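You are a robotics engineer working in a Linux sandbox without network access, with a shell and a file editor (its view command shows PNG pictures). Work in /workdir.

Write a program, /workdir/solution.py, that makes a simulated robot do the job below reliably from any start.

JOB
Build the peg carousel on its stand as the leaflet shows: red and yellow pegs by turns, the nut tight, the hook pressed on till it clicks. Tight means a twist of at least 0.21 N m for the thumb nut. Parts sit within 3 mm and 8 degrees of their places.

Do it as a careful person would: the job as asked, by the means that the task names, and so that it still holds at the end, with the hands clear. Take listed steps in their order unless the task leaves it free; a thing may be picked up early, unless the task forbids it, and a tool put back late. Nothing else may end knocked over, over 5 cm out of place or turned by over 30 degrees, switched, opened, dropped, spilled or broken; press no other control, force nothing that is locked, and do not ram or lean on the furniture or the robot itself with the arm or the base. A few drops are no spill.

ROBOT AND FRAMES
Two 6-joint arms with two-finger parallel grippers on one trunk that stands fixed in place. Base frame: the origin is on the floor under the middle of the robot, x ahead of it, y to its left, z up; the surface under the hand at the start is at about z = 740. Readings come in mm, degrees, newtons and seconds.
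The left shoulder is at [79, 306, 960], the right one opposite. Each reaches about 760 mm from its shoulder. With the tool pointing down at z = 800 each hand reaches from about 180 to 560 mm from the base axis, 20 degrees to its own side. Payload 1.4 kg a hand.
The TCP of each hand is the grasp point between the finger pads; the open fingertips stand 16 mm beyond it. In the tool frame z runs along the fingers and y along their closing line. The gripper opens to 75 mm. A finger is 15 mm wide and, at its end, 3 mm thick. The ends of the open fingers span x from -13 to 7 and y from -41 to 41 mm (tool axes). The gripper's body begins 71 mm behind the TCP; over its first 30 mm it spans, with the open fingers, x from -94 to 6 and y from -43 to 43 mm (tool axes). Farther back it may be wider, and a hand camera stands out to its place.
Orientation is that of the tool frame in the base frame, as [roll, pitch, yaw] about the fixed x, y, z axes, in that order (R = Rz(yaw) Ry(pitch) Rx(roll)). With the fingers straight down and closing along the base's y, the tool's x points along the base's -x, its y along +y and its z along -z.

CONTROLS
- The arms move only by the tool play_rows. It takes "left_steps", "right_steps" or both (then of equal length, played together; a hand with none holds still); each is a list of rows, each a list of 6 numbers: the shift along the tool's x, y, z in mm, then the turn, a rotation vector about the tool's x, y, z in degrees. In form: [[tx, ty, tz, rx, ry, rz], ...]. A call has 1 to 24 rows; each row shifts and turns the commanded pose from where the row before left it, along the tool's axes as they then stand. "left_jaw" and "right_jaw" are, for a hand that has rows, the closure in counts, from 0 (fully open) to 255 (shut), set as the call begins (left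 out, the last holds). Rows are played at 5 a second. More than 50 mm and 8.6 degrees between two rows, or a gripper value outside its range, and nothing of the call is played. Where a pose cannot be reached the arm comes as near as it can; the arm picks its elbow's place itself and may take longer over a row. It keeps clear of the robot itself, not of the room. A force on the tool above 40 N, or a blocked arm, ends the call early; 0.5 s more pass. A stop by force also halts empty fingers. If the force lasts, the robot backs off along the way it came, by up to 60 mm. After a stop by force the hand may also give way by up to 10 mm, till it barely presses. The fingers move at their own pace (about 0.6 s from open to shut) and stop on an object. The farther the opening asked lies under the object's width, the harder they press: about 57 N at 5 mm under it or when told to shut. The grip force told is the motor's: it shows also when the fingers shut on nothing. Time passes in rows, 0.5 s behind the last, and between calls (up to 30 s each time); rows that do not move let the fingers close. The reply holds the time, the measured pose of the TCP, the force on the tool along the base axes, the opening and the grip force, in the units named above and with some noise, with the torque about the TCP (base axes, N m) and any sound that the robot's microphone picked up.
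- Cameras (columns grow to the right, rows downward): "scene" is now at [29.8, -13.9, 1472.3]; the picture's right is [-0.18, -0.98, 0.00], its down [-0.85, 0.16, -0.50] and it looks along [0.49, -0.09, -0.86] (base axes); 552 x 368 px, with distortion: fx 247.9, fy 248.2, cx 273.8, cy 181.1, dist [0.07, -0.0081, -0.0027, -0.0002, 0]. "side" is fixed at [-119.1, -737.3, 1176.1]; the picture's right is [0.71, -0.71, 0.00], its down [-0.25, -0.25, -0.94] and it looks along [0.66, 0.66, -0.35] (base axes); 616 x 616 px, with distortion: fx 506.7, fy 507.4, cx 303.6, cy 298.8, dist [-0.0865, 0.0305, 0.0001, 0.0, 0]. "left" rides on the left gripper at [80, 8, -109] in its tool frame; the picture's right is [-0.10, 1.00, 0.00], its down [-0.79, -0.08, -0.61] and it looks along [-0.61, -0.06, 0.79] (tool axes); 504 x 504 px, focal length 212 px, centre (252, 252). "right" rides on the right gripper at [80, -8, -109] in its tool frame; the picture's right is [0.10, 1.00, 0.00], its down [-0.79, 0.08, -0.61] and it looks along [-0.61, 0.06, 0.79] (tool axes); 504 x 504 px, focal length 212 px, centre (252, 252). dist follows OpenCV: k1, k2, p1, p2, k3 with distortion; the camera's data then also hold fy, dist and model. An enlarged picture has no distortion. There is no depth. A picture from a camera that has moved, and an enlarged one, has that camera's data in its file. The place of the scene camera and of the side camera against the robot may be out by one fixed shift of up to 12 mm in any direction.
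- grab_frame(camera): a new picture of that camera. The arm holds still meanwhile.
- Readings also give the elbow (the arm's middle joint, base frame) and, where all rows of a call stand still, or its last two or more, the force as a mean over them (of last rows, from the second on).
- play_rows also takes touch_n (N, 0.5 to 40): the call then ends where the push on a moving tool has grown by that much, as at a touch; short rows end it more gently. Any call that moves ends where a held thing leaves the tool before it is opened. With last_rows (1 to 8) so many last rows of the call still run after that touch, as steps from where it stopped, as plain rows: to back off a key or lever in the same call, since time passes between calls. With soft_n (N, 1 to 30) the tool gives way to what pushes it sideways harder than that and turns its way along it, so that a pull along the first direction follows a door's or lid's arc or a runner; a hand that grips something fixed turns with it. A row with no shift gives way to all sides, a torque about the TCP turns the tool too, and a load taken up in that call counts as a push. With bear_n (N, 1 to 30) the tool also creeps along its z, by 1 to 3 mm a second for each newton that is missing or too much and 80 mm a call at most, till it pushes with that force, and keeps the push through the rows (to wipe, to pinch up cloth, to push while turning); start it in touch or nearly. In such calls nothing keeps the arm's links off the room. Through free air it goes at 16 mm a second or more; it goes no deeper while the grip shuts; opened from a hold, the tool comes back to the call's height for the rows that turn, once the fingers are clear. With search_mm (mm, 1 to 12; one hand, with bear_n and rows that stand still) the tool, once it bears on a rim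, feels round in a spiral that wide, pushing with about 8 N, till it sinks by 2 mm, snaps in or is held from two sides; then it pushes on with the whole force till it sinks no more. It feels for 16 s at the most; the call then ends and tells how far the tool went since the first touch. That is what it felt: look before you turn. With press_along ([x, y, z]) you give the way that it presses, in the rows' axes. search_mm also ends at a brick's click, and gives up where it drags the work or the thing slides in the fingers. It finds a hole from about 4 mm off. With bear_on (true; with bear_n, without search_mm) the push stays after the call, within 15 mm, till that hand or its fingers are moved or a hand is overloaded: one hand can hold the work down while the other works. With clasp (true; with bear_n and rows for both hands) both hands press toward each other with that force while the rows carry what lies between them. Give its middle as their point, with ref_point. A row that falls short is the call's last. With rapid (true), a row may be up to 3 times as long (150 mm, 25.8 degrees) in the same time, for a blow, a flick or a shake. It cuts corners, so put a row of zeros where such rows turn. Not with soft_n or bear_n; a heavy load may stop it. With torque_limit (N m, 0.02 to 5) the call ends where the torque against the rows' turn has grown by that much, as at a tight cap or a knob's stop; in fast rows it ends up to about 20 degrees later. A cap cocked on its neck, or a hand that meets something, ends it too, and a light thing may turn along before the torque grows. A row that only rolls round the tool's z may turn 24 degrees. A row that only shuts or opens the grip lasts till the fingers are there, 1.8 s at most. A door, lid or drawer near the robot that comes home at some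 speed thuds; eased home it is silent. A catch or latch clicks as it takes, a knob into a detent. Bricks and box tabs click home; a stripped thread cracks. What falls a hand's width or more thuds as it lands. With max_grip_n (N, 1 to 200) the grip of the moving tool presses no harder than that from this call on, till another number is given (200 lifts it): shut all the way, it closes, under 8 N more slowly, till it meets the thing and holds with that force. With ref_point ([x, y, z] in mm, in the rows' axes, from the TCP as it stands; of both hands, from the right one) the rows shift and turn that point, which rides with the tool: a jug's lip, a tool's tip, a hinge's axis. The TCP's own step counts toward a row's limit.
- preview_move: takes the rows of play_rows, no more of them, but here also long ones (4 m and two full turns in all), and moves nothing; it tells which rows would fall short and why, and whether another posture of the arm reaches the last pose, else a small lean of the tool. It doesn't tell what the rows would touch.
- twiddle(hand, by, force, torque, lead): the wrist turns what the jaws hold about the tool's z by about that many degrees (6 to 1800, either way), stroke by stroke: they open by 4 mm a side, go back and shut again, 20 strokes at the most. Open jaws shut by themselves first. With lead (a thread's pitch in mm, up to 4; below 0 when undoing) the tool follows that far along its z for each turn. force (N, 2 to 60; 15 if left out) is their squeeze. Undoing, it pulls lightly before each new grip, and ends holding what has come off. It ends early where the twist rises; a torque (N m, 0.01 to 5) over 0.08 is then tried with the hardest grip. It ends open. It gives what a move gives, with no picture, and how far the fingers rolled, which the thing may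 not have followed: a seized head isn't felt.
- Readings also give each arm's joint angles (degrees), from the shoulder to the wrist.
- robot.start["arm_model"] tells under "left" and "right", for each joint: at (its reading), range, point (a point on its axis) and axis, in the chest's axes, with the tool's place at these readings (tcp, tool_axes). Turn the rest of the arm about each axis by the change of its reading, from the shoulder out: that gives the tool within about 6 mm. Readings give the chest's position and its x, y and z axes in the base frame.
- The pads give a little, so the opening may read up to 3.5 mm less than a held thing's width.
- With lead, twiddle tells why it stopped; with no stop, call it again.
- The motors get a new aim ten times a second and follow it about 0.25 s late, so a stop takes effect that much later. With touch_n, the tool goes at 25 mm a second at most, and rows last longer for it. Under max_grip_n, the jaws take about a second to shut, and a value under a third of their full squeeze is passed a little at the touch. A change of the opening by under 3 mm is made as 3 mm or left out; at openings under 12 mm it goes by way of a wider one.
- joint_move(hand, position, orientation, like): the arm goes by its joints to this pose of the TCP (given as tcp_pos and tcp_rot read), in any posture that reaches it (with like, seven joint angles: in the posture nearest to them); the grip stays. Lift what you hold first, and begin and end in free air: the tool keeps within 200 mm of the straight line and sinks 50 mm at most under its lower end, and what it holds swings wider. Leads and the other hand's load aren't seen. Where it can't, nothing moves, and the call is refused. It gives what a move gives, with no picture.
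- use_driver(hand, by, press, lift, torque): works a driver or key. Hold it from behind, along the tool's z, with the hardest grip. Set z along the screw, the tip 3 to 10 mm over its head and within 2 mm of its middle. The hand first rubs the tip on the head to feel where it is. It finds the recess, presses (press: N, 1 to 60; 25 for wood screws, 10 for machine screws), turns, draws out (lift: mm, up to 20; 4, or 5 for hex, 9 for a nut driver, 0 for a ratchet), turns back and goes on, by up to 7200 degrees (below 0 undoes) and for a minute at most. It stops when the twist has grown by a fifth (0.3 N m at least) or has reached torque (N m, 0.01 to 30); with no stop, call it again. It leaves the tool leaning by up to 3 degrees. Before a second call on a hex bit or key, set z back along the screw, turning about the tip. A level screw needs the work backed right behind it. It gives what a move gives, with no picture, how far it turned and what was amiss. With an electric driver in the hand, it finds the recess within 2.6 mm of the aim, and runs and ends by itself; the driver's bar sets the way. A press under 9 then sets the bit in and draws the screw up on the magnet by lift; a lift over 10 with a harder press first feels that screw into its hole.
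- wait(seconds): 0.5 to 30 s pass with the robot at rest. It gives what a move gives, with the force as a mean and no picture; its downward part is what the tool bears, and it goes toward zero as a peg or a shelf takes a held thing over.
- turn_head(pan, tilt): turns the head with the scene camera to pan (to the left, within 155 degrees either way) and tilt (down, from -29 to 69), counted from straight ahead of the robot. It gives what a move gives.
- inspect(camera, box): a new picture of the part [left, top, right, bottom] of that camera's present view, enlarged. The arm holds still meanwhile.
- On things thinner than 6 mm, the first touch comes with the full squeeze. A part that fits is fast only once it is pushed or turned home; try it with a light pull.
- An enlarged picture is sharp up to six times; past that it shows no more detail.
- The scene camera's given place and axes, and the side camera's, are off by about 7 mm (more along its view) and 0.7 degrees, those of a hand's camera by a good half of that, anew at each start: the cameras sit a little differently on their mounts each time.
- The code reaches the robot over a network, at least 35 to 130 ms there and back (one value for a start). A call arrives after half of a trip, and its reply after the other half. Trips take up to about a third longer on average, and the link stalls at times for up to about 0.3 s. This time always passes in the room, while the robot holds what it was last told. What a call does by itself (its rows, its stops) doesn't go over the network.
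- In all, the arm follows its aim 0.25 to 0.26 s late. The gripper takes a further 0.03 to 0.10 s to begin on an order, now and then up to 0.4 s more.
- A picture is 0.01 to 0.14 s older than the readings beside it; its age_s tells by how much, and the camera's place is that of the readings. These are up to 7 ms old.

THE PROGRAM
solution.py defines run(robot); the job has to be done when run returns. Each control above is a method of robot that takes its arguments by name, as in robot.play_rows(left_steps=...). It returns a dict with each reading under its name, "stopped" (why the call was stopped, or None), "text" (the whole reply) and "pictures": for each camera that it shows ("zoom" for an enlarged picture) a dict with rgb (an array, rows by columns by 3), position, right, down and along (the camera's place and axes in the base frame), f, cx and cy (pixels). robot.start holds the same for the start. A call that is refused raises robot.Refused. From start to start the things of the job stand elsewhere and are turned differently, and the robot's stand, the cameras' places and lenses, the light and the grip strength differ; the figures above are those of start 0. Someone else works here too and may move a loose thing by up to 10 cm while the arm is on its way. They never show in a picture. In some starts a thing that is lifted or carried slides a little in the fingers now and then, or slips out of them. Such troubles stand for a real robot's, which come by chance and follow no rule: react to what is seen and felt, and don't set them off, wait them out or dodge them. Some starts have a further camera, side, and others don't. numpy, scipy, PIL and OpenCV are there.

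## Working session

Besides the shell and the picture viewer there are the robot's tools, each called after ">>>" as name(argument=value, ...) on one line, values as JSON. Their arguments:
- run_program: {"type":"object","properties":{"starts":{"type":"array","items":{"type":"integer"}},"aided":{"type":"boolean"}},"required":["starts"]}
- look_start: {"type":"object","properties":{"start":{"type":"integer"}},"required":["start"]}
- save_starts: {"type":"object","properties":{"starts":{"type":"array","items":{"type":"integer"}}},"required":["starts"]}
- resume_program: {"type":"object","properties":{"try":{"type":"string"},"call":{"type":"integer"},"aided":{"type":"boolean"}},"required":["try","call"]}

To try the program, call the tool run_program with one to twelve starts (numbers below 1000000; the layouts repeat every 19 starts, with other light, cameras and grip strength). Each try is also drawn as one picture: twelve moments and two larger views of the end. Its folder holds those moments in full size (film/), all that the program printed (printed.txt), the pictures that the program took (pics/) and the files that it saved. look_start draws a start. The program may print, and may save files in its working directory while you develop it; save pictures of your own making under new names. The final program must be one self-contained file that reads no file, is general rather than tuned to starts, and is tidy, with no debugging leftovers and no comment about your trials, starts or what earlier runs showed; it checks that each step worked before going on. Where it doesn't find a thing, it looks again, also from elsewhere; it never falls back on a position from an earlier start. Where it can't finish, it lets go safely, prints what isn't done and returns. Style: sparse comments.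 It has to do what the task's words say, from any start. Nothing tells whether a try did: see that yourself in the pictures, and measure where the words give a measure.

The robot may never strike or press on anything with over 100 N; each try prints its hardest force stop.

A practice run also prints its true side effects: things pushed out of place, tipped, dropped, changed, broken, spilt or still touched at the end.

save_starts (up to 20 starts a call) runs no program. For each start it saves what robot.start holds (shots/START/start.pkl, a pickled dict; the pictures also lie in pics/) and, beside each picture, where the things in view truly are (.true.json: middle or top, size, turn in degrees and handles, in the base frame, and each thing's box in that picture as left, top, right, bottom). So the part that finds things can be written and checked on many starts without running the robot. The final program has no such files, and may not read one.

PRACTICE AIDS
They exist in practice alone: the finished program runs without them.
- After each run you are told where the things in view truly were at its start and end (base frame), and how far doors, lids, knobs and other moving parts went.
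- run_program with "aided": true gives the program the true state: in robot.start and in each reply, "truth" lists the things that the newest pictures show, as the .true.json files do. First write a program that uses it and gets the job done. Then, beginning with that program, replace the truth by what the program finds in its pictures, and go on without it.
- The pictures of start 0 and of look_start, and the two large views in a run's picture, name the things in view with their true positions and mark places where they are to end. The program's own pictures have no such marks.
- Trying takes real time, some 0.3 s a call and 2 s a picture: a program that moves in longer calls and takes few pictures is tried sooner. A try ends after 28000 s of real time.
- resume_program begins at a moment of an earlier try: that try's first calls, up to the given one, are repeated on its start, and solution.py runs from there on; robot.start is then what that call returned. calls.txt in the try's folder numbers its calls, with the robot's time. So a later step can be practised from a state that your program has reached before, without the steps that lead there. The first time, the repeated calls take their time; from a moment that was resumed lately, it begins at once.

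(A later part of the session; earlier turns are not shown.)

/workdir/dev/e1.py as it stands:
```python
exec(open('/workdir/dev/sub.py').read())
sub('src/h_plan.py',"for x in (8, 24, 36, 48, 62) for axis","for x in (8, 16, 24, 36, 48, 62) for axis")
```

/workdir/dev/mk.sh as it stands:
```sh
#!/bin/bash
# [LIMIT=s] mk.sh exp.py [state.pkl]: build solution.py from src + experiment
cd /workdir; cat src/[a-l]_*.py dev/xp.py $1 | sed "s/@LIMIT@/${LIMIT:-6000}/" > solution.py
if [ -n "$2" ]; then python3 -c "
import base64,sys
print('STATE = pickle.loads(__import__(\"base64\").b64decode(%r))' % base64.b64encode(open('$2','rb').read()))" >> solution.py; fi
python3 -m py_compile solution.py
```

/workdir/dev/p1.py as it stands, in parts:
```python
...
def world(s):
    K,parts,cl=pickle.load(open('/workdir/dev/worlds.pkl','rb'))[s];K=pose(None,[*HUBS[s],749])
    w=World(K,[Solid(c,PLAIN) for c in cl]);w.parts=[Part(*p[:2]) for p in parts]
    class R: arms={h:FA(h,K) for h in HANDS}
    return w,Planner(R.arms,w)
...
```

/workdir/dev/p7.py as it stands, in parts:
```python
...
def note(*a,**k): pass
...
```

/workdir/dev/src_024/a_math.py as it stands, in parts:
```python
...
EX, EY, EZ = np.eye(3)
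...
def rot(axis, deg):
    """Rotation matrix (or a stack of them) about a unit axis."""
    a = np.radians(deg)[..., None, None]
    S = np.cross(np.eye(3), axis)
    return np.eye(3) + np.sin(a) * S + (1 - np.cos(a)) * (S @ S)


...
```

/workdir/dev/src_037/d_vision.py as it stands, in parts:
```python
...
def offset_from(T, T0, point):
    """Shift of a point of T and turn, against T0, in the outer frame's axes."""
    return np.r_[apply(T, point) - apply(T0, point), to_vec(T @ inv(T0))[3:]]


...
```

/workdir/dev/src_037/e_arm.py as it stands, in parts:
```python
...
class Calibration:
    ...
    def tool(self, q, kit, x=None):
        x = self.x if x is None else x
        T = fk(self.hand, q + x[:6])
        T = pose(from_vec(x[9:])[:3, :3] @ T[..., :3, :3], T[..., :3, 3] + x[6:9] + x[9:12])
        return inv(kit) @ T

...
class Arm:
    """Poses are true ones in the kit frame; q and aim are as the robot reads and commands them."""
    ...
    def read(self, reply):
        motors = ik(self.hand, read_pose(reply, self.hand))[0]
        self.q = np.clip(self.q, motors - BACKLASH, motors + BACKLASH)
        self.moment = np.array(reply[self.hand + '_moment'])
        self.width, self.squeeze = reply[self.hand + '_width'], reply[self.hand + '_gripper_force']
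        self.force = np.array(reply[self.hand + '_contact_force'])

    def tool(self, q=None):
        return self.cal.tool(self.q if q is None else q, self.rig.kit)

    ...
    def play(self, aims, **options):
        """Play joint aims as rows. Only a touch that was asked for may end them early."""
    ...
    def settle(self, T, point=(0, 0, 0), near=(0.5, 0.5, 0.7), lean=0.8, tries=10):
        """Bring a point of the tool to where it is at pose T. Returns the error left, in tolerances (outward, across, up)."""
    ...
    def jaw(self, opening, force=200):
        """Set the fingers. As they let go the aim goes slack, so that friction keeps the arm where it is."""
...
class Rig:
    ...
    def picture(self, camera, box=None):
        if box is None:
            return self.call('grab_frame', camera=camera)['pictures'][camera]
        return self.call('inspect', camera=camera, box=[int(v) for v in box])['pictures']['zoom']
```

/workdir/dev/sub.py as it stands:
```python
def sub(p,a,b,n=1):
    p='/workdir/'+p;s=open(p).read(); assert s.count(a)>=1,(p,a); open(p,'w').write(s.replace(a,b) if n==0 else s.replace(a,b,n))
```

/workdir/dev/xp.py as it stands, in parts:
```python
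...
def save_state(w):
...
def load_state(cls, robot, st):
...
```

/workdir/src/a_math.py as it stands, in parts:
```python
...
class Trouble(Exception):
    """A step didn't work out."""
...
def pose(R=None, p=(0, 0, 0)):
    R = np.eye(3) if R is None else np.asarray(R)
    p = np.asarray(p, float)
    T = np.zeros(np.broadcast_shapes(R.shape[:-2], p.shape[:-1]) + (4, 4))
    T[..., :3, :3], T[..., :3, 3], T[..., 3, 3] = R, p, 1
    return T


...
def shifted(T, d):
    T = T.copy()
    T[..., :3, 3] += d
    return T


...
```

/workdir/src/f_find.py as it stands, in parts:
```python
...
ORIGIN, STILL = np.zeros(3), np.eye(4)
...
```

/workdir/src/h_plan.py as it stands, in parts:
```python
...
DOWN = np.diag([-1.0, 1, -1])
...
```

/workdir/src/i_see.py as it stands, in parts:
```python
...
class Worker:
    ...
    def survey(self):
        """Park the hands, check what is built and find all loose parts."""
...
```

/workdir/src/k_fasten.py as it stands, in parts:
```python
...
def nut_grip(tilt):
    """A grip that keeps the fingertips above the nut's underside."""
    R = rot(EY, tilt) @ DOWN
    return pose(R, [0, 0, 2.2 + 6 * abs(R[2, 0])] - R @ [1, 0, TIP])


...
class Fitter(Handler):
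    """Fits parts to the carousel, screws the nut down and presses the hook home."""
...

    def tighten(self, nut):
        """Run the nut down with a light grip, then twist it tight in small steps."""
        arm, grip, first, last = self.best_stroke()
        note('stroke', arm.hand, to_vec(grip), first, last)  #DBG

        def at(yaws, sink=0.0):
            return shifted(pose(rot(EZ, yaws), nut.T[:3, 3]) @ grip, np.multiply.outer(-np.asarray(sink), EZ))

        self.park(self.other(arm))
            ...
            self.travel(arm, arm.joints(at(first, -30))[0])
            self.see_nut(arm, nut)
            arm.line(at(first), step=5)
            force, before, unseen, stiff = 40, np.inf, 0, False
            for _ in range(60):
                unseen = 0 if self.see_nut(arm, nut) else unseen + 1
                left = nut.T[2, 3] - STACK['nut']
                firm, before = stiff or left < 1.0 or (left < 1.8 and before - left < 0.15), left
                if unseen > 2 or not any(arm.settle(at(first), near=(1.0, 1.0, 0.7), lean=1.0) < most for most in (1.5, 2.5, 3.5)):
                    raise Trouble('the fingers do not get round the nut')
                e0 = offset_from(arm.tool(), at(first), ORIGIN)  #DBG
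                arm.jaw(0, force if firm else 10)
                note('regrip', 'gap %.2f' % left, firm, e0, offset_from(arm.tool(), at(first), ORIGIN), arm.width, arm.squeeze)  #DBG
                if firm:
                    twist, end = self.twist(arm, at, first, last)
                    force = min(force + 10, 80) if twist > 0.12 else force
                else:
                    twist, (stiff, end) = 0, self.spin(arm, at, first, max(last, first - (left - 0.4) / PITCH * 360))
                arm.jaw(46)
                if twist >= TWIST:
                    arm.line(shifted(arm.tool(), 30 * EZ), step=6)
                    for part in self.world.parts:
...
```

```bash
cd /workdir; python3 - <<'E'
exec(open('/workdir/dev/sub.py').read())
sub('src/k_fasten.py','''    """A grip that keeps the fingertips above the nut's underside."""
    R = rot(EY, tilt) @ DOWN
    return pose(R, [0, 0, 2.2 + 6''','''    """A grip high on the nut: fingertips that rub on the cover would feel like a tight nut."""
    R = rot(EY, tilt) @ DOWN
    return pose(R, [0, 0, 4.2 + 6''')
sub('src/k_fasten.py','''                if unseen > 2 or not any(arm.settle(at(first), near=(1.0, 1.0, 0.7), lean=1.0) < most for most in (1.5, 2.5, 3.5)):
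                    raise Trouble('the fingers do not get round the nut')
                e0 = offset_from(arm.tool(), at(first), ORIGIN)  #DBG
                arm.jaw(0, force if firm else 10)
                note('regrip', 'gap %.2f' % left, firm, e0, offset_from(arm.tool(), at(first), ORIGIN), arm.width, arm.squeeze)  #DBG
''','''                note('gap %.2f' % left, firm)  #DBG
                if unseen > 2 or not self.grip_nut(arm, at(first), force if firm else 10, 1.3 + max(left - 1.5, 0)):
                    raise Trouble('the fingers do not get round the nut')
''')
sub('src/k_fasten.py','''    def tighten(self, nut):''','''    def grip_nut(self, arm, T, force, sink):
        """Shut the fingers on the nut, anew if that draws the hand too far up or down. Returns whether it worked."""
        aim = T
        for _ in range(7):
            if not any(arm.settle(aim, near=(1.0, 1.0, 0.7), lean=1.0) < most for most in (1.5, 2.5, 3.5)):
                break
            e0 = offset_from(arm.tool(), T, ORIGIN)  #DBG
            arm.play([arm.q + arm.lag.mean(0)])
            e1 = offset_from(arm.tool(), T, ORIGIN)  #DBG
            arm.jaw(0, force)
            off = offset_from(arm.tool(), T, ORIGIN)[:3]
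            note('regrip', e0[:3], e1[:3], off, arm.width, arm.squeeze)  #DBG
            if -sink < off[2] < 2.2 and arm.width > 25:
                return True
            arm.jaw(46)
            aim = shifted(aim, 0.6 * offset_from(shifted(T, off), aim, ORIGIN)[:3] * [1, 1, 0])
        return False

    def tighten(self, nut):''')
E
cat > dev/nut1.py <<'E'


def truth(rig, tag):
    t = rig.reply.get('truth')
    if not t:
        return
    t = t['things'] if isinstance(t, dict) else t
    g = lambda n: [x for x in t if x['name'] == n]
    note('TRUE', tag, 'nut', [(x['centre'][2], x['yaw']) for x in g('thumb nut')], 'cover', [x['yaw'] for x in g('hub cover')],
         'arms', sorted(x['yaw'] for x in g('carousel arm')))


_see, _follow = Fitter.see_nut, Arm.follow


def see2(self, arm, nut):
    r = _see(self, arm, nut)
    truth(self.rig, '')
    return r


Fitter.see_nut = see2
_twist = Fitter.twist


def twist2(self, arm, *a):
    def follow2(arm_, *b, **k):
        _follow(arm_, *b, **k)
        if arm.moment[2] > 0.17:
            m = arm.moment
            self.rig.picture(arm.hand)
            truth(self.rig, 'twist')
            arm.moment = m
    Arm.follow = follow2
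    try:
        return _twist(self, arm, *a)
    finally:
        Arm.follow = _follow


Fitter.twist = twist2


def run(robot):
    global LIMIT, TWIST
    LIMIT = 99999
    try:
        w = load_state(Builder, robot, STATE)
        nut = next(p for p in w.world.parts if p.kind == 'nut')
        w.tighten(nut)
        w.survey()
        save_state(w)
        for TWIST in (0.29, 0.45, 0.6, 0.8, 1.1):
            note('=== TWIST', TWIST)
            w.tighten(nut)
        w.survey()
    except Exception:
        note(traceback.format_exc())
E
dev/mk.sh dev/nut1.py runs/034_start84/state0525.pkl
```

```text
(no output)
```

>>> resume_program(try="034_start84", call=525, aided=true)

```text
start 84: the program ran to its end; ended at 2484 s after 2188 calls; force stops 0; side effects: none; picture: runs/038_start84/film.png
truly, at the start (base frame, mm): carousel arm middle [535.0, 1.0, 755.0], turned -123.0 degrees; carousel arm middle [444.0, 144.0, 763.0], turned -10.0 degrees; carousel arm middle [406.0, 71.0, 755.0], turned -7.0 degrees; carousel arm middle [433.0, 277.0, 753.0], turned 29.0 degrees; carousel arm middle [559.0, 166.0, 763.0], turned -90.0 degrees; carousel arm middle [639.0, 31.0, 755.0], turned -87.0 degrees; hub cover middle [685.0, -369.0, 753.0], turned 87.0 degrees; red hanging peg middle [422.0, -306.0, 781.0], turned 58.0 degrees; red hanging peg middle [468.0, -366.0, 786.0], turned 90.0 degrees; red hanging peg middle [423.0, -478.0, 781.0], turned 128.0 degrees; yellow hanging peg middle [381.0, -275.0, 781.0], turned 73.0 degrees; yellow hanging peg middle [385.0, -370.0, 787.0], turned -90.0 degrees; yellow hanging peg middle [385.0, -420.0, 787.0], turned -90.0 degrees; thumb nut middle [548.0, -275.0, 754.0], turned -100.0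 degrees; swivel hook middle [510.0, -328.0, 756.0], turned 16.0 degrees; carousel hub middle [510.0, -100.0, 828.0], turned -90.0 degrees
truly, at the end (base frame, mm): carousel arm middle [574.0, -148.0, 811.0], turned -36.0 degrees; carousel arm middle [438.0, -134.0, 811.0], turned -157.0 degrees; carousel arm middle [581.0, -70.0, 811.0], turned 25.0 degrees; carousel arm middle [502.0, -181.0, 811.0], turned -97.0 degrees; carousel arm middle [517.0, -24.0, 811.0], turned 84.0 degrees; carousel arm middle [446.0, -57.0, 811.0], turned 144.0 degrees; hub cover middle [510.0, -103.0, 830.0], turned 59.0 degrees; red hanging peg middle [410.0, -303.0, 781.0], turned 55.0 degrees; red hanging peg middle [457.0, -384.0, 757.0], turned 176.0 degrees; red hanging peg middle [401.0, -475.0, 781.0], turned 125.0 degrees; yellow hanging peg middle [371.0, -269.0, 781.0], turned 70.0 degrees; yellow hanging peg middle [370.0, -369.0, 787.0], turned -93.0 degrees; yellow hanging peg middle [367.0, -419.0, 787.0], turned -93.0 degrees; thumb nut middle [510.0, -103.0, 843.0], turned 148.0 degrees; swivel hook middle [497.0, -330.0, 757.0], turned 12.0 degrees; carousel hub middle [510.0, -103.0, 828.0], turned -95.0 degrees
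```

```bash
cd /workdir; grep -vE " (look|refit|travel|scene|board|shows) " runs/038_start84/out.txt | cut -c1-150 | awk '/=== TWIST/{n++} n<1' | grep -vE " twist -?[0-9.]+ -?0\.0" | head -90
```

```text
525 911s stroke right [ -1.72   0.    20.78   0.   170.     0.  ] 135.0 -90.0 
532 926s TRUE  nut [(852.0, -82.0)] cover [107.0] arms [-150.0, -89.0, -29.0, 29.0, 89.0, 149.0] 
535 929s TRUE  nut [(852.0, -82.0)] cover [107.0] arms [-150.0, -89.0, -29.0, 29.0, 89.0, 149.0] 
535 929s gap 9.04 False 
537 932s regrip [-0.73 -0.51  0.18] [-2.53 -1.42 -1.4 ] [ 0.12 -0.1   1.38] 28.3 5.7 
539 940s turned 225.0 [-0.6   0.92 -1.98 -0.07  0.3   0.62] [7.3 3.9 5.3] [-0.1   0.1   0.09] 28.3 
544 948s TRUE  nut [(851.0, 55.0)] cover [106.0] arms [-150.0, -90.0, -30.0, 29.0, 89.0, 149.0] 
544 948s gap 7.87 False 
563 966s regrip [-0.32 -0.03  0.25] [-0.3  -0.05  0.25] [-0.73 -0.21 -2.27] 27.9 13.3 
565 973s turned 225.0 [-1.38  0.74 -4.15 -0.11  0.55  0.33] [-9.8 -4.7  0. ] [ 0.12 -0.15  0.08] 27.7 
570 981s TRUE  nut [(851.0, -168.0)] cover [106.0] arms [-150.0, -90.0, -30.0, 29.0, 89.0, 149.0] 
570 981s gap 6.59 False 
576 988s regrip [-0.05  0.01  0.35] [0.08 0.1  1.06] [1.11 0.66 1.45] 28.3 7.7 
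578 996s turned 225.0 [-0.6   3.94 -1.01  0.45  0.17  0.57] [2.9 0.8 3.1] [-0.05 -0.1   0.08] 28.5 
583 1004s TRUE  nut [(850.0, -31.0)] cover [106.0] arms [-150.0, -90.0, -30.0, 29.0, 89.0, 149.0] 
583 1004s gap 5.34 False 
589 1010s relax 
595 1016s regrip [ 0.33  0.09 -0.39] [-0.76 -0.26 -2.29] [ 0.3   0.55 -2.64] 27.7 11.1 
597 1024s turned 225.0 [-0.52  2.5  -3.86  0.38  0.32  0.69] [3.9 1.6 2.3] [ 0.04 -0.1   0.09] 27.7 
602 1032s TRUE  nut [(849.0, 105.0)] cover [106.0] arms [-150.0, -90.0, -30.0, 29.0, 89.0, 149.0] 
602 1032s gap 4.41 False 
608 1038s relax 
616 1046s regrip [0.67 0.46 0.72] [0.58 0.41 1.09] [0.91 0.74 0.42] 28.1 13.6 
618 1053s turned 225.0 [-1.03  2.44 -1.58  0.35  0.29  0.51] [-6.7 -2.5  0.8] [ 0.01 -0.1   0.05] 28.1 
623 1062s TRUE  nut [(848.0, -118.0)] cover [106.0] arms [-150.0, -90.0, -30.0, 29.0, 89.0, 149.0] 
623 1062s gap 3.37 False 
629 1068s regrip [-0.47 -0.21  0.23] [-0.64 -0.29  0.  ] [ 0.03  0.07 -1.02] 27.7 12.0 
631 1076s turned 225.0 [-0.9   2.01 -2.76  0.21  0.42  0.41] [-5.1 -2.4  0.8] [ 0.02 -0.13  0.09] 27.7 
636 1085s TRUE  nut [(847.0, 16.0)] cover [106.0] arms [-150.0, -90.0, -30.0, 29.0, 89.0, 149.0] 
636 1085s gap 2.22 False 
648 1096s regrip [-0.69  0.29 -0.64] [-2.05 -0.24 -1.77] [ 0.08  1.02 -1.35] 28.1 13.1 
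650 1104s turned 225.0 [-0.82  0.52 -3.25  0.26  0.47  0.45] [-6.4 -1.8 -0.3] [ 0.03 -0.24  0.08] 28.1 
655 1112s TRUE  nut [(846.0, 153.0)] cover [106.0] arms [-150.0, -90.0, -30.0, 29.0, 89.0, 149.0] 
655 1112s gap 1.45 False 
662 1120s regrip [0.57 0.12 0.14] [-0.27 -0.06 -0.29] [1.28 0.7  1.71] 27.7 12.1 
664 1127s turned 225.0 [-0.13  2.91 -0.21  0.41  0.05  0.38] [1.6 0.1 2. ] [-0.02 -0.09  0.  ] 27.6 
669 1135s TRUE  nut [(845.0, -73.0)] cover [106.0] arms [-150.0, -90.0, -30.0, 29.0, 89.0, 149.0] 
669 1135s gap 0.19 True 
677 1144s regrip [-0.98 -0.18 -0.2 ] [-1.52 -0.45 -0.15] [0.95 1.31 0.62] 27.7 36.2 
707 1177s TRUE  nut [(844.0, 63.0)] cover [106.0] arms [-150.0, -90.0, -30.0, 29.0, 89.0, 149.0] 
707 1177s gap -0.70 True 
715 1185s regrip [0.08 0.01 0.2 ] [ 0.31  0.11 -1.25] [ 1.01  0.74 -0.98] 27.6 35.3 
732 1201s TRUE twist nut [(844.0, -76.0)] cover [78.0] arms [-150.0, -90.0, -30.0, 29.0, 89.0, 149.0] 
732 1201s twist -5.5 0.18 [ 0.1   1.08 -1.33  0.4   0.21  1.92] 27.6 
734 1202s TRUE twist nut [(844.0, -80.0)] cover [78.0] arms [-150.0, -90.0, -30.0, 29.0, 89.0, 149.0] 
734 1202s twist -9.0 0.18 [ 0.24  1.34 -1.28  0.34  0.11  1.44] 27.6 
736 1203s TRUE twist nut [(844.0, -83.0)] cover [78.0] arms [-150.0, -90.0, -30.0, 29.0, 89.0, 149.0] 
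736 1203s twist -12.5 0.19 [-0.14  1.36 -1.04  0.34  0.23  1.66] 27.6 
738 1204s TRUE twist nut [(844.0, -87.0)] cover [78.0] arms [-150.0, -90.0, -30.0, 29.0, 89.0, 148.0] 
738 1204s twist -16.0 0.21 [-0.04  1.36 -1.13  0.36  0.03  1.4 ] 27.6 
740 1205s TRUE twist nut [(844.0, -90.0)] cover [78.0] arms [-150.0, -90.0, -30.0, 29.0, 89.0, 148.0] 
740 1205s twist -19.5 0.22 [-0.13  1.32 -0.89  0.39 -0.17  1.75] 27.6 
742 1206s TRUE twist nut [(844.0, -93.0)] cover [78.0] arms [-150.0, -90.0, -30.0, 29.0, 89.0, 148.0] 
742 1206s twist -23.0 0.24 [-0.5   1.21 -2.01  0.41  0.1   1.93] 27.6 
744 1207s TRUE twist nut [(844.0, -97.0)] cover [78.0] arms [-150.0, -90.0, -30.0, 29.0, 89.0, 148.0] 
744 1207s twist -26.5 0.26 [-0.86  1.01 -1.98  0.55  0.35  1.94] 27.6 
746 1208s TRUE twist nut [(844.0, -100.0)] cover [77.0] arms [-150.0, -90.0, -30.0, 29.0, 89.0, 148.0] 
746 1208s twist -30.0 0.30 [ 0.38  1.59 -0.61  0.54  0.02  2.35] 27.6 
748 1209s TRUE twist nut [(844.0, -103.0)] cover [77.0] arms [-151.0, -90.0, -30.0, 29.0, 88.0, 148.0] 
748 1209s twist -33.5 0.33 [-0.42  1.61 -1.66  0.46  0.14  2.46] 27.6 
761 1219s hub [ 0.38 -0.    0.    0.   -0.   -1.24] [ 0.98  0.58 55.  ] 
761 1219s survey [('hook', [0.0, -227.0, 8.0], 0), ('red', [-86.0, -379.0, 31.0], 0), ('red', [-38.0, -283.0, 11.0], 0), ('red', [-86.0, -208.0, 32.0]
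761 1219s STATE 761 real 1277 
```

```bash
cd /workdir && grep -nE "TRUE|=== TWIST|twist|!!|crack" runs/038_start84/out.txt | cut -c1-220 | tail -n 120
```

```text
1541:2521 2359s twist 121.0 0.51 [ 0.07  0.92  0.55  0.08 -0.04  3.93] 27.7 
1542:2523 2360s TRUE twist nut [(844.0, 148.0)] cover [59.0] arms [-157.0, -97.0, -36.0, 25.0, 85.0, 144.0] 
1543:2523 2360s twist 117.5 0.46 [ 0.11  0.87  0.62  0.07 -0.04  3.34] 27.7 
1544:2525 2361s TRUE twist nut [(844.0, 148.0)] cover [59.0] arms [-157.0, -97.0, -36.0, 25.0, 85.0, 144.0] 
1545:2525 2361s twist 114.0 0.28 [ 0.5   0.91  0.21  0.17 -0.32  2.28] 27.6 
1546:2527 2362s TRUE twist nut [(844.0, 148.0)] cover [59.0] arms [-157.0, -97.0, -36.0, 25.0, 85.0, 144.0] 
1547:2527 2362s twist 110.5 0.14 [ 1.71  0.94  0.77 -0.19 -0.12  1.21] 27.4 
1550:2531 2365s TRUE  nut [(844.0, 148.0)] cover [59.0] arms [-157.0, -97.0, -36.0, 25.0, 85.0, 144.0] 
1553:2538 2371s TRUE twist nut [(844.0, 148.0)] cover [59.0] arms [-157.0, -97.0, -36.0, 25.0, 85.0, 144.0] 
1554:2538 2371s twist 131.5 0.40 [ 0.17  0.64  2.03 -0.   -0.02  3.26] 27.2 
1555:2540 2372s TRUE twist nut [(844.0, 148.0)] cover [59.0] arms [-157.0, -97.0, -36.0, 25.0, 85.0, 144.0] 
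1556:2540 2372s twist 128.0 0.68 [ 0.53  0.58  2.    0.02 -0.14  4.57] 27.4 
1557:2542 2373s TRUE twist nut [(843.0, 148.0)] cover [59.0] arms [-157.0, -97.0, -36.0, 25.0, 85.0, 144.0] 
1558:2542 2373s twist 124.5 0.61 [ 0.75  0.25  1.58  0.01 -0.29  4.15] 27.6 
1559:2544 2374s TRUE twist nut [(843.0, 148.0)] cover [59.0] arms [-157.0, -97.0, -36.0, 25.0, 85.0, 144.0] 
1560:2544 2374s twist 121.0 0.53 [ 0.96  0.09  0.63  0.   -0.35  3.24] 27.7 
1561:2546 2375s TRUE twist nut [(843.0, 148.0)] cover [59.0] arms [-157.0, -97.0, -36.0, 25.0, 85.0, 144.0] 
1562:2546 2375s twist 117.5 0.43 [ 0.54  0.62  0.81  0.16 -0.17  3.32] 27.7 
1563:2548 2376s TRUE twist nut [(843.0, 148.0)] cover [59.0] arms [-157.0, -97.0, -36.0, 25.0, 85.0, 144.0] 
1564:2548 2376s twist 114.0 0.33 [ 0.79  0.28  0.81  0.03 -0.24  2.56] 27.6 
1565:2550 2377s TRUE twist nut [(843.0, 148.0)] cover [59.0] arms [-157.0, -97.0, -36.0, 25.0, 85.0, 144.0] 
1566:2550 2377s twist 110.5 0.19 [ 1.43  0.57  0.69  0.05 -0.35  1.53] 27.4 
1567:2552 2378s TRUE twist nut [(843.0, 148.0)] cover [59.0] arms [-157.0, -97.0, -36.0, 25.0, 85.0, 144.0] 
1568:2552 2378s twist 107.0 0.25 [ 1.16  0.5  -0.34  0.07 -0.42  2.3 ] 27.2 
1571:2556 2381s TRUE  nut [(843.0, 148.0)] cover [59.0] arms [-157.0, -97.0, -36.0, 25.0, 85.0, 144.0] 
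1574:2565 2388s TRUE twist nut [(843.0, 148.0)] cover [59.0] arms [-157.0, -97.0, -36.0, 25.0, 85.0, 144.0] 
1575:2565 2388s twist 131.5 0.45 [ 1.33  1.88  0.11  0.2  -0.25  3.35] 27.2 
1576:2567 2389s TRUE twist nut [(843.0, 148.0)] cover [59.0] arms [-157.0, -97.0, -36.0, 25.0, 85.0, 144.0] 
1577:2567 2389s twist 128.0 0.69 [ 1.51  1.82  0.97  0.23 -0.36  4.93] 27.4 
1578:2569 2390s TRUE twist nut [(843.0, 148.0)] cover [59.0] arms [-157.0, -97.0, -36.0, 25.0, 84.0, 144.0] 
1579:2569 2390s twist 124.5 0.58 [ 1.71  1.48  0.94  0.23 -0.52  4.47] 27.6 
1580:2571 2391s TRUE twist nut [(843.0, 148.0)] cover [59.0] arms [-157.0, -97.0, -36.0, 25.0, 85.0, 144.0] 
1581:2571 2391s twist 121.0 0.54 [ 1.45  1.39  0.18  0.22 -0.41  3.74] 27.7 
1582:2573 2392s TRUE twist nut [(843.0, 148.0)] cover [59.0] arms [-157.0, -97.0, -36.0, 25.0, 85.0, 144.0] 
1583:2573 2392s twist 117.5 0.39 [ 1.32  1.27  0.04  0.17 -0.33  3.16] 27.7 
1584:2575 2393s TRUE twist nut [(843.0, 148.0)] cover [59.0] arms [-157.0, -97.0, -36.0, 25.0, 85.0, 144.0] 
1585:2575 2393s twist 114.0 0.32 [ 1.71  1.16  0.57  0.03 -0.28  2.78] 27.6 
1586:2577 2394s TRUE twist nut [(843.0, 148.0)] cover [59.0] arms [-157.0, -97.0, -36.0, 25.0, 85.0, 144.0] 
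1587:2577 2394s twist 110.5 0.22 [ 1.53  0.98  0.56  0.1  -0.26  1.52] 27.4 
1588:2579 2395s TRUE twist nut [(843.0, 148.0)] cover [59.0] arms [-157.0, -97.0, -36.0, 25.0, 85.0, 144.0] 
1589:2579 2395s twist 107.0 0.25 [ 2.24  1.53  1.05  0.27 -0.38  2.18] 27.2 
1592:2583 2397s TRUE  nut [(843.0, 148.0)] cover [59.0] arms [-157.0, -97.0, -36.0, 25.0, 85.0, 144.0] 
1595:2588 2402s TRUE twist nut [(843.0, 148.0)] cover [59.0] arms [-157.0, -97.0, -36.0, 25.0, 85.0, 144.0] 
1596:2588 2402s twist 131.5 0.38 [ 1.89  1.01  0.72 -0.01 -0.17  3.01] 27.2 
1597:2590 2403s TRUE twist nut [(843.0, 148.0)] cover [59.0] arms [-157.0, -97.0, -36.0, 25.0, 84.0, 144.0] 
1598:2590 2403s twist 128.0 0.66 [ 1.37  0.39  0.74 -0.   -0.35  4.52] 27.4 
1599:2592 2404s TRUE twist nut [(843.0, 148.0)] cover [59.0] arms [-157.0, -97.0, -36.0, 25.0, 84.0, 144.0] 
1600:2592 2404s twist 124.5 0.65 [ 1.83  0.51  0.57  0.07 -0.44  4.16] 27.6 
1601:2594 2405s TRUE twist nut [(843.0, 148.0)] cover [59.0] arms [-157.0, -97.0, -36.0, 25.0, 84.0, 144.0] 
1602:2594 2405s twist 121.0 0.56 [ 1.25  0.84  0.76  0.19 -0.25  3.72] 27.7 
1603:2596 2406s TRUE twist nut [(843.0, 148.0)] cover [59.0] arms [-157.0, -97.0, -36.0, 25.0, 84.0, 144.0] 
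1604:2596 2406s twist 117.5 0.42 [ 1.87  1.37  0.51  0.26 -0.43  3.09] 27.7 
1605:2598 2407s TRUE twist nut [(843.0, 148.0)] cover [59.0] arms [-157.0, -97.0, -36.0, 25.0, 84.0, 144.0] 
1606:2598 2407s twist 114.0 0.28 [ 1.71  0.71  0.16  0.03 -0.4   2.68] 27.6 
1607:2600 2408s TRUE twist nut [(843.0, 148.0)] cover [59.0] arms [-157.0, -97.0, -36.0, 25.0, 84.0, 144.0] 
1608:2600 2408s twist 110.5 0.24 [ 2.27  0.74  0.43 -0.   -0.55  2.07] 27.4 
1609:2602 2408s TRUE twist nut [(843.0, 148.0)] cover [59.0] arms [-157.0, -97.0, -36.0, 25.0, 84.0, 144.0] 
1610:2602 2408s twist 107.0 0.27 [ 1.67  0.89 -0.19  0.11 -0.56  2.4 ] 27.2 
1613:2606 2412s TRUE  nut [(843.0, 148.0)] cover [59.0] arms [-157.0, -97.0, -36.0, 25.0, 85.0, 144.0] 
1617:2620 2424s TRUE twist nut [(843.0, 148.0)] cover [59.0] arms [-157.0, -97.0, -36.0, 25.0, 84.0, 144.0] 
1618:2620 2424s twist 131.5 0.40 [ 0.52  0.28 -0.53  0.19 -0.26  2.56] 27.4 
1619:2622 2425s TRUE twist nut [(843.0, 148.0)] cover [59.0] arms [-157.0, -97.0, -36.0, 25.0, 84.0, 144.0] 
1620:2622 2425s twist 128.0 0.71 [ 0.88 -0.01 -0.91 -0.19 -0.24  4.33] 27.4 
1621:2624 2426s TRUE twist nut [(843.0, 148.0)] cover [59.0] arms [-157.0, -97.0, -36.0, 25.0, 84.0, 144.0] 
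1622:2624 2426s twist 124.5 0.65 [ 1.17  0.03  0.03 -0.11 -0.36  4.37] 27.6 
1623:2626 2427s TRUE twist nut [(843.0, 148.0)] cover [59.0] arms [-157.0, -97.0, -36.0, 25.0, 84.0, 144.0] 
1624:2626 2427s twist 121.0 0.55 [ 0.84  0.38 -0.49 -0.04 -0.1   3.94] 27.7 
1625:2628 2428s TRUE twist nut [(843.0, 148.0)] cover [59.0] arms [-157.0, -97.0, -36.0, 25.0, 84.0, 144.0] 
1626:2628 2428s twist 117.5 0.47 [ 0.84  0.37 -0.28 -0.03 -0.09  3.23] 27.7 
1627:2630 2429s TRUE twist nut [(843.0, 148.0)] cover [59.0] arms [-157.0, -97.0, -36.0, 25.0, 84.0, 144.0] 
1628:2630 2429s twist 114.0 0.36 [ 1.07  0.58  0.22  0.09 -0.29  3.01] 27.6 
1629:2632 2430s TRUE twist nut [(843.0, 148.0)] cover [59.0] arms [-157.0, -97.0, -36.0, 25.0, 84.0, 144.0] 
1630:2632 2430s twist 110.5 0.22 [ 1.42  0.17 -0.91 -0.14 -0.29  2.05] 27.4 
1633:2636 2432s TRUE  nut [(844.0, 148.0)] cover [59.0] arms [-157.0, -97.0, -36.0, 25.0, 84.0, 144.0] 
1636:2650 2444s TRUE twist nut [(843.0, 148.0)] cover [59.0] arms [-157.0, -97.0, -36.0, 25.0, 84.0, 144.0] 
1637:2650 2444s twist 131.5 0.59 [-0.08 -0.18 -0.76 -0.03 -0.1   3.11] 27.2 
1638:2652 2445s TRUE twist nut [(843.0, 148.0)] cover [59.0] arms [-157.0, -97.0, -36.0, 25.0, 84.0, 144.0] 
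1639:2652 2445s twist 128.0 0.72 [ 0.22 -0.05 -0.96 -0.09 -0.1   4.6 ] 27.4 
1640:2654 2446s TRUE twist nut [(843.0, 148.0)] cover [59.0] arms [-157.0, -97.0, -36.0, 25.0, 84.0, 144.0] 
1641:2654 2446s twist 124.5 0.62 [ 0.23  0.13 -0.56 -0.32  0.07  4.24] 27.6 
1642:2656 2447s TRUE twist nut [(843.0, 148.0)] cover [59.0] arms [-157.0, -97.0, -36.0, 25.0, 84.0, 144.0] 
1643:2656 2447s twist 121.0 0.53 [ 0.31  0.48 -0.61 -0.15  0.03  3.64] 27.7 
1644:2658 2448s TRUE twist nut [(843.0, 148.0)] cover [59.0] arms [-157.0, -97.0, -36.0, 25.0, 84.0, 144.0] 
1645:2658 2448s twist 117.5 0.41 [ 0.06  1.07 -0.57  0.05  0.13  3.04] 27.7 
1646:2660 2449s TRUE twist nut [(843.0, 148.0)] cover [59.0] arms [-157.0, -97.0, -36.0, 25.0, 84.0, 144.0] 
1647:2660 2449s twist 114.0 0.27 [ 0.7   0.09 -0.2  -0.15 -0.34  2.5 ] 27.6 
1648:2662 2450s TRUE twist nut [(843.0, 148.0)] cover [59.0] arms [-157.0, -97.0, -36.0, 25.0, 84.0, 144.0] 
1649:2662 2450s twist 110.5 0.20 [ 0.67  0.79 -1.32  0.12 -0.31  2.2 ] 27.4 
1652:2666 2453s TRUE  nut [(843.0, 148.0)] cover [59.0] arms [-157.0, -97.0, -36.0, 25.0, 84.0, 144.0] 
1655:2674 2460s TRUE twist nut [(843.0, 148.0)] cover [59.0] arms [-157.0, -97.0, -36.0, 25.0, 84.0, 144.0] 
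1656:2674 2460s twist 131.5 0.44 [ 1.19  0.54 -0.06 -0.01 -0.29  3.06] 27.2 
1657:2676 2460s TRUE twist nut [(843.0, 148.0)] cover [59.0] arms [-157.0, -97.0, -36.0, 25.0, 84.0, 144.0] 
1658:2676 2460s twist 128.0 0.68 [ 0.72  0.02 -0.62 -0.11 -0.24  4.97] 27.4 
1659:2678 2462s TRUE twist nut [(844.0, 148.0)] cover [59.0] arms [-157.0, -97.0, -36.0, 25.0, 84.0, 144.0] 
1660:2678 2462s twist 124.5 0.67 [ 1.23 -0.17 -0.21 -0.13 -0.35  4.04] 27.6 
1661:2680 2462s TRUE twist nut [(844.0, 148.0)] cover [59.0] arms [-157.0, -97.0, -36.0, 25.0, 84.0, 144.0] 
1662:2680 2462s twist 121.0 0.56 [ 0.32  0.93 -0.61 -0.04  0.03  3.65] 27.7 
1663:2682 2463s TRUE twist nut [(844.0, 148.0)] cover [59.0] arms [-157.0, -97.0, -36.0, 25.0, 84.0, 144.0] 
1664:2682 2463s twist 117.5 0.42 [ 1.25  1.39  0.16  0.15 -0.29  2.74] 27.7 
1665:2684 2464s TRUE twist nut [(844.0, 148.0)] cover [59.0] arms [-157.0, -97.0, -36.0, 25.0, 85.0, 144.0] 
1666:2684 2464s twist 114.0 0.40 [ 0.93  0.68 -0.4  -0.07 -0.26  2.8 ] 27.7 
1667:2686 2465s TRUE twist nut [(843.0, 148.0)] cover [59.0] arms [-157.0, -97.0, -36.0, 25.0, 85.0, 144.0] 
1668:2686 2465s twist 110.5 0.19 [ 0.47  1.28 -0.62  0.18 -0.25  2.14] 27.4 
1669:2688 2466s TRUE twist nut [(843.0, 148.0)] cover [59.0] arms [-157.0, -97.0, -36.0, 25.0, 85.0, 144.0] 
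1670:2688 2466s twist 107.0 0.26 [ 1.27  1.04 -0.89  0.17 -0.4   2.17] 27.2 
1673:2692 2469s TRUE  nut [(844.0, 148.0)] cover [59.0] arms [-157.0, -97.0, -36.0, 25.0, 85.0, 144.0] 
1676:2699 2475s TRUE twist nut [(844.0, 148.0)] cover [59.0] arms [-157.0, -97.0, -36.0, 25.0, 85.0, 144.0] 
1677:2699 2475s twist 131.5 0.46 [ 0.53  1.04  0.52  0.07 -0.05  3.23] 27.2 
1678:2701 2476s TRUE twist nut [(844.0, 148.0)] cover [59.0] arms [-157.0, -97.0, -36.0, 25.0, 84.0, 144.0] 
1679:2701 2476s twist 128.0 0.72 [ 1.28  0.98  0.87  0.18 -0.44  4.37] 27.4 
1680:2703 2477s TRUE twist nut [(844.0, 148.0)] cover [59.0] arms [-157.0, -97.0, -36.0, 25.0, 84.0, 144.0] 
1681:2703 2477s twist 124.5 0.65 [ 1.38  1.24  0.73  0.29 -0.42  4.29] 27.6 
1682:2705 2478s TRUE twist nut [(843.0, 148.0)] cover [59.0] arms [-157.0, -97.0, -36.0, 25.0, 84.0, 144.0] 
1683:2705 2478s twist 121.0 0.53 [ 1.4   0.86  0.25  0.13 -0.29  3.59] 27.7 
1684:2707 2479s TRUE twist nut [(843.0, 148.0)] cover [59.0] arms [-157.0, -97.0, -36.0, 25.0, 84.0, 144.0] 
1685:2707 2479s twist 117.5 0.35 [ 1.93  1.01  0.86  0.23 -0.52  2.92] 27.7 
1686:2709 2480s TRUE twist nut [(843.0, 148.0)] cover [59.0] arms [-157.0, -97.0, -36.0, 25.0, 84.0, 144.0] 
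1687:2709 2480s twist 114.0 0.31 [ 1.62  1.04 -0.21  0.26 -0.47  2.43] 27.6 
1688:2711 2481s TRUE twist nut [(843.0, 148.0)] cover [59.0] arms [-157.0, -97.0, -36.0, 25.0, 84.0, 144.0] 
1689:2711 2481s twist 110.5 0.24 [ 1.49  0.39 -0.15  0.02 -0.47  2.06] 27.4 
```

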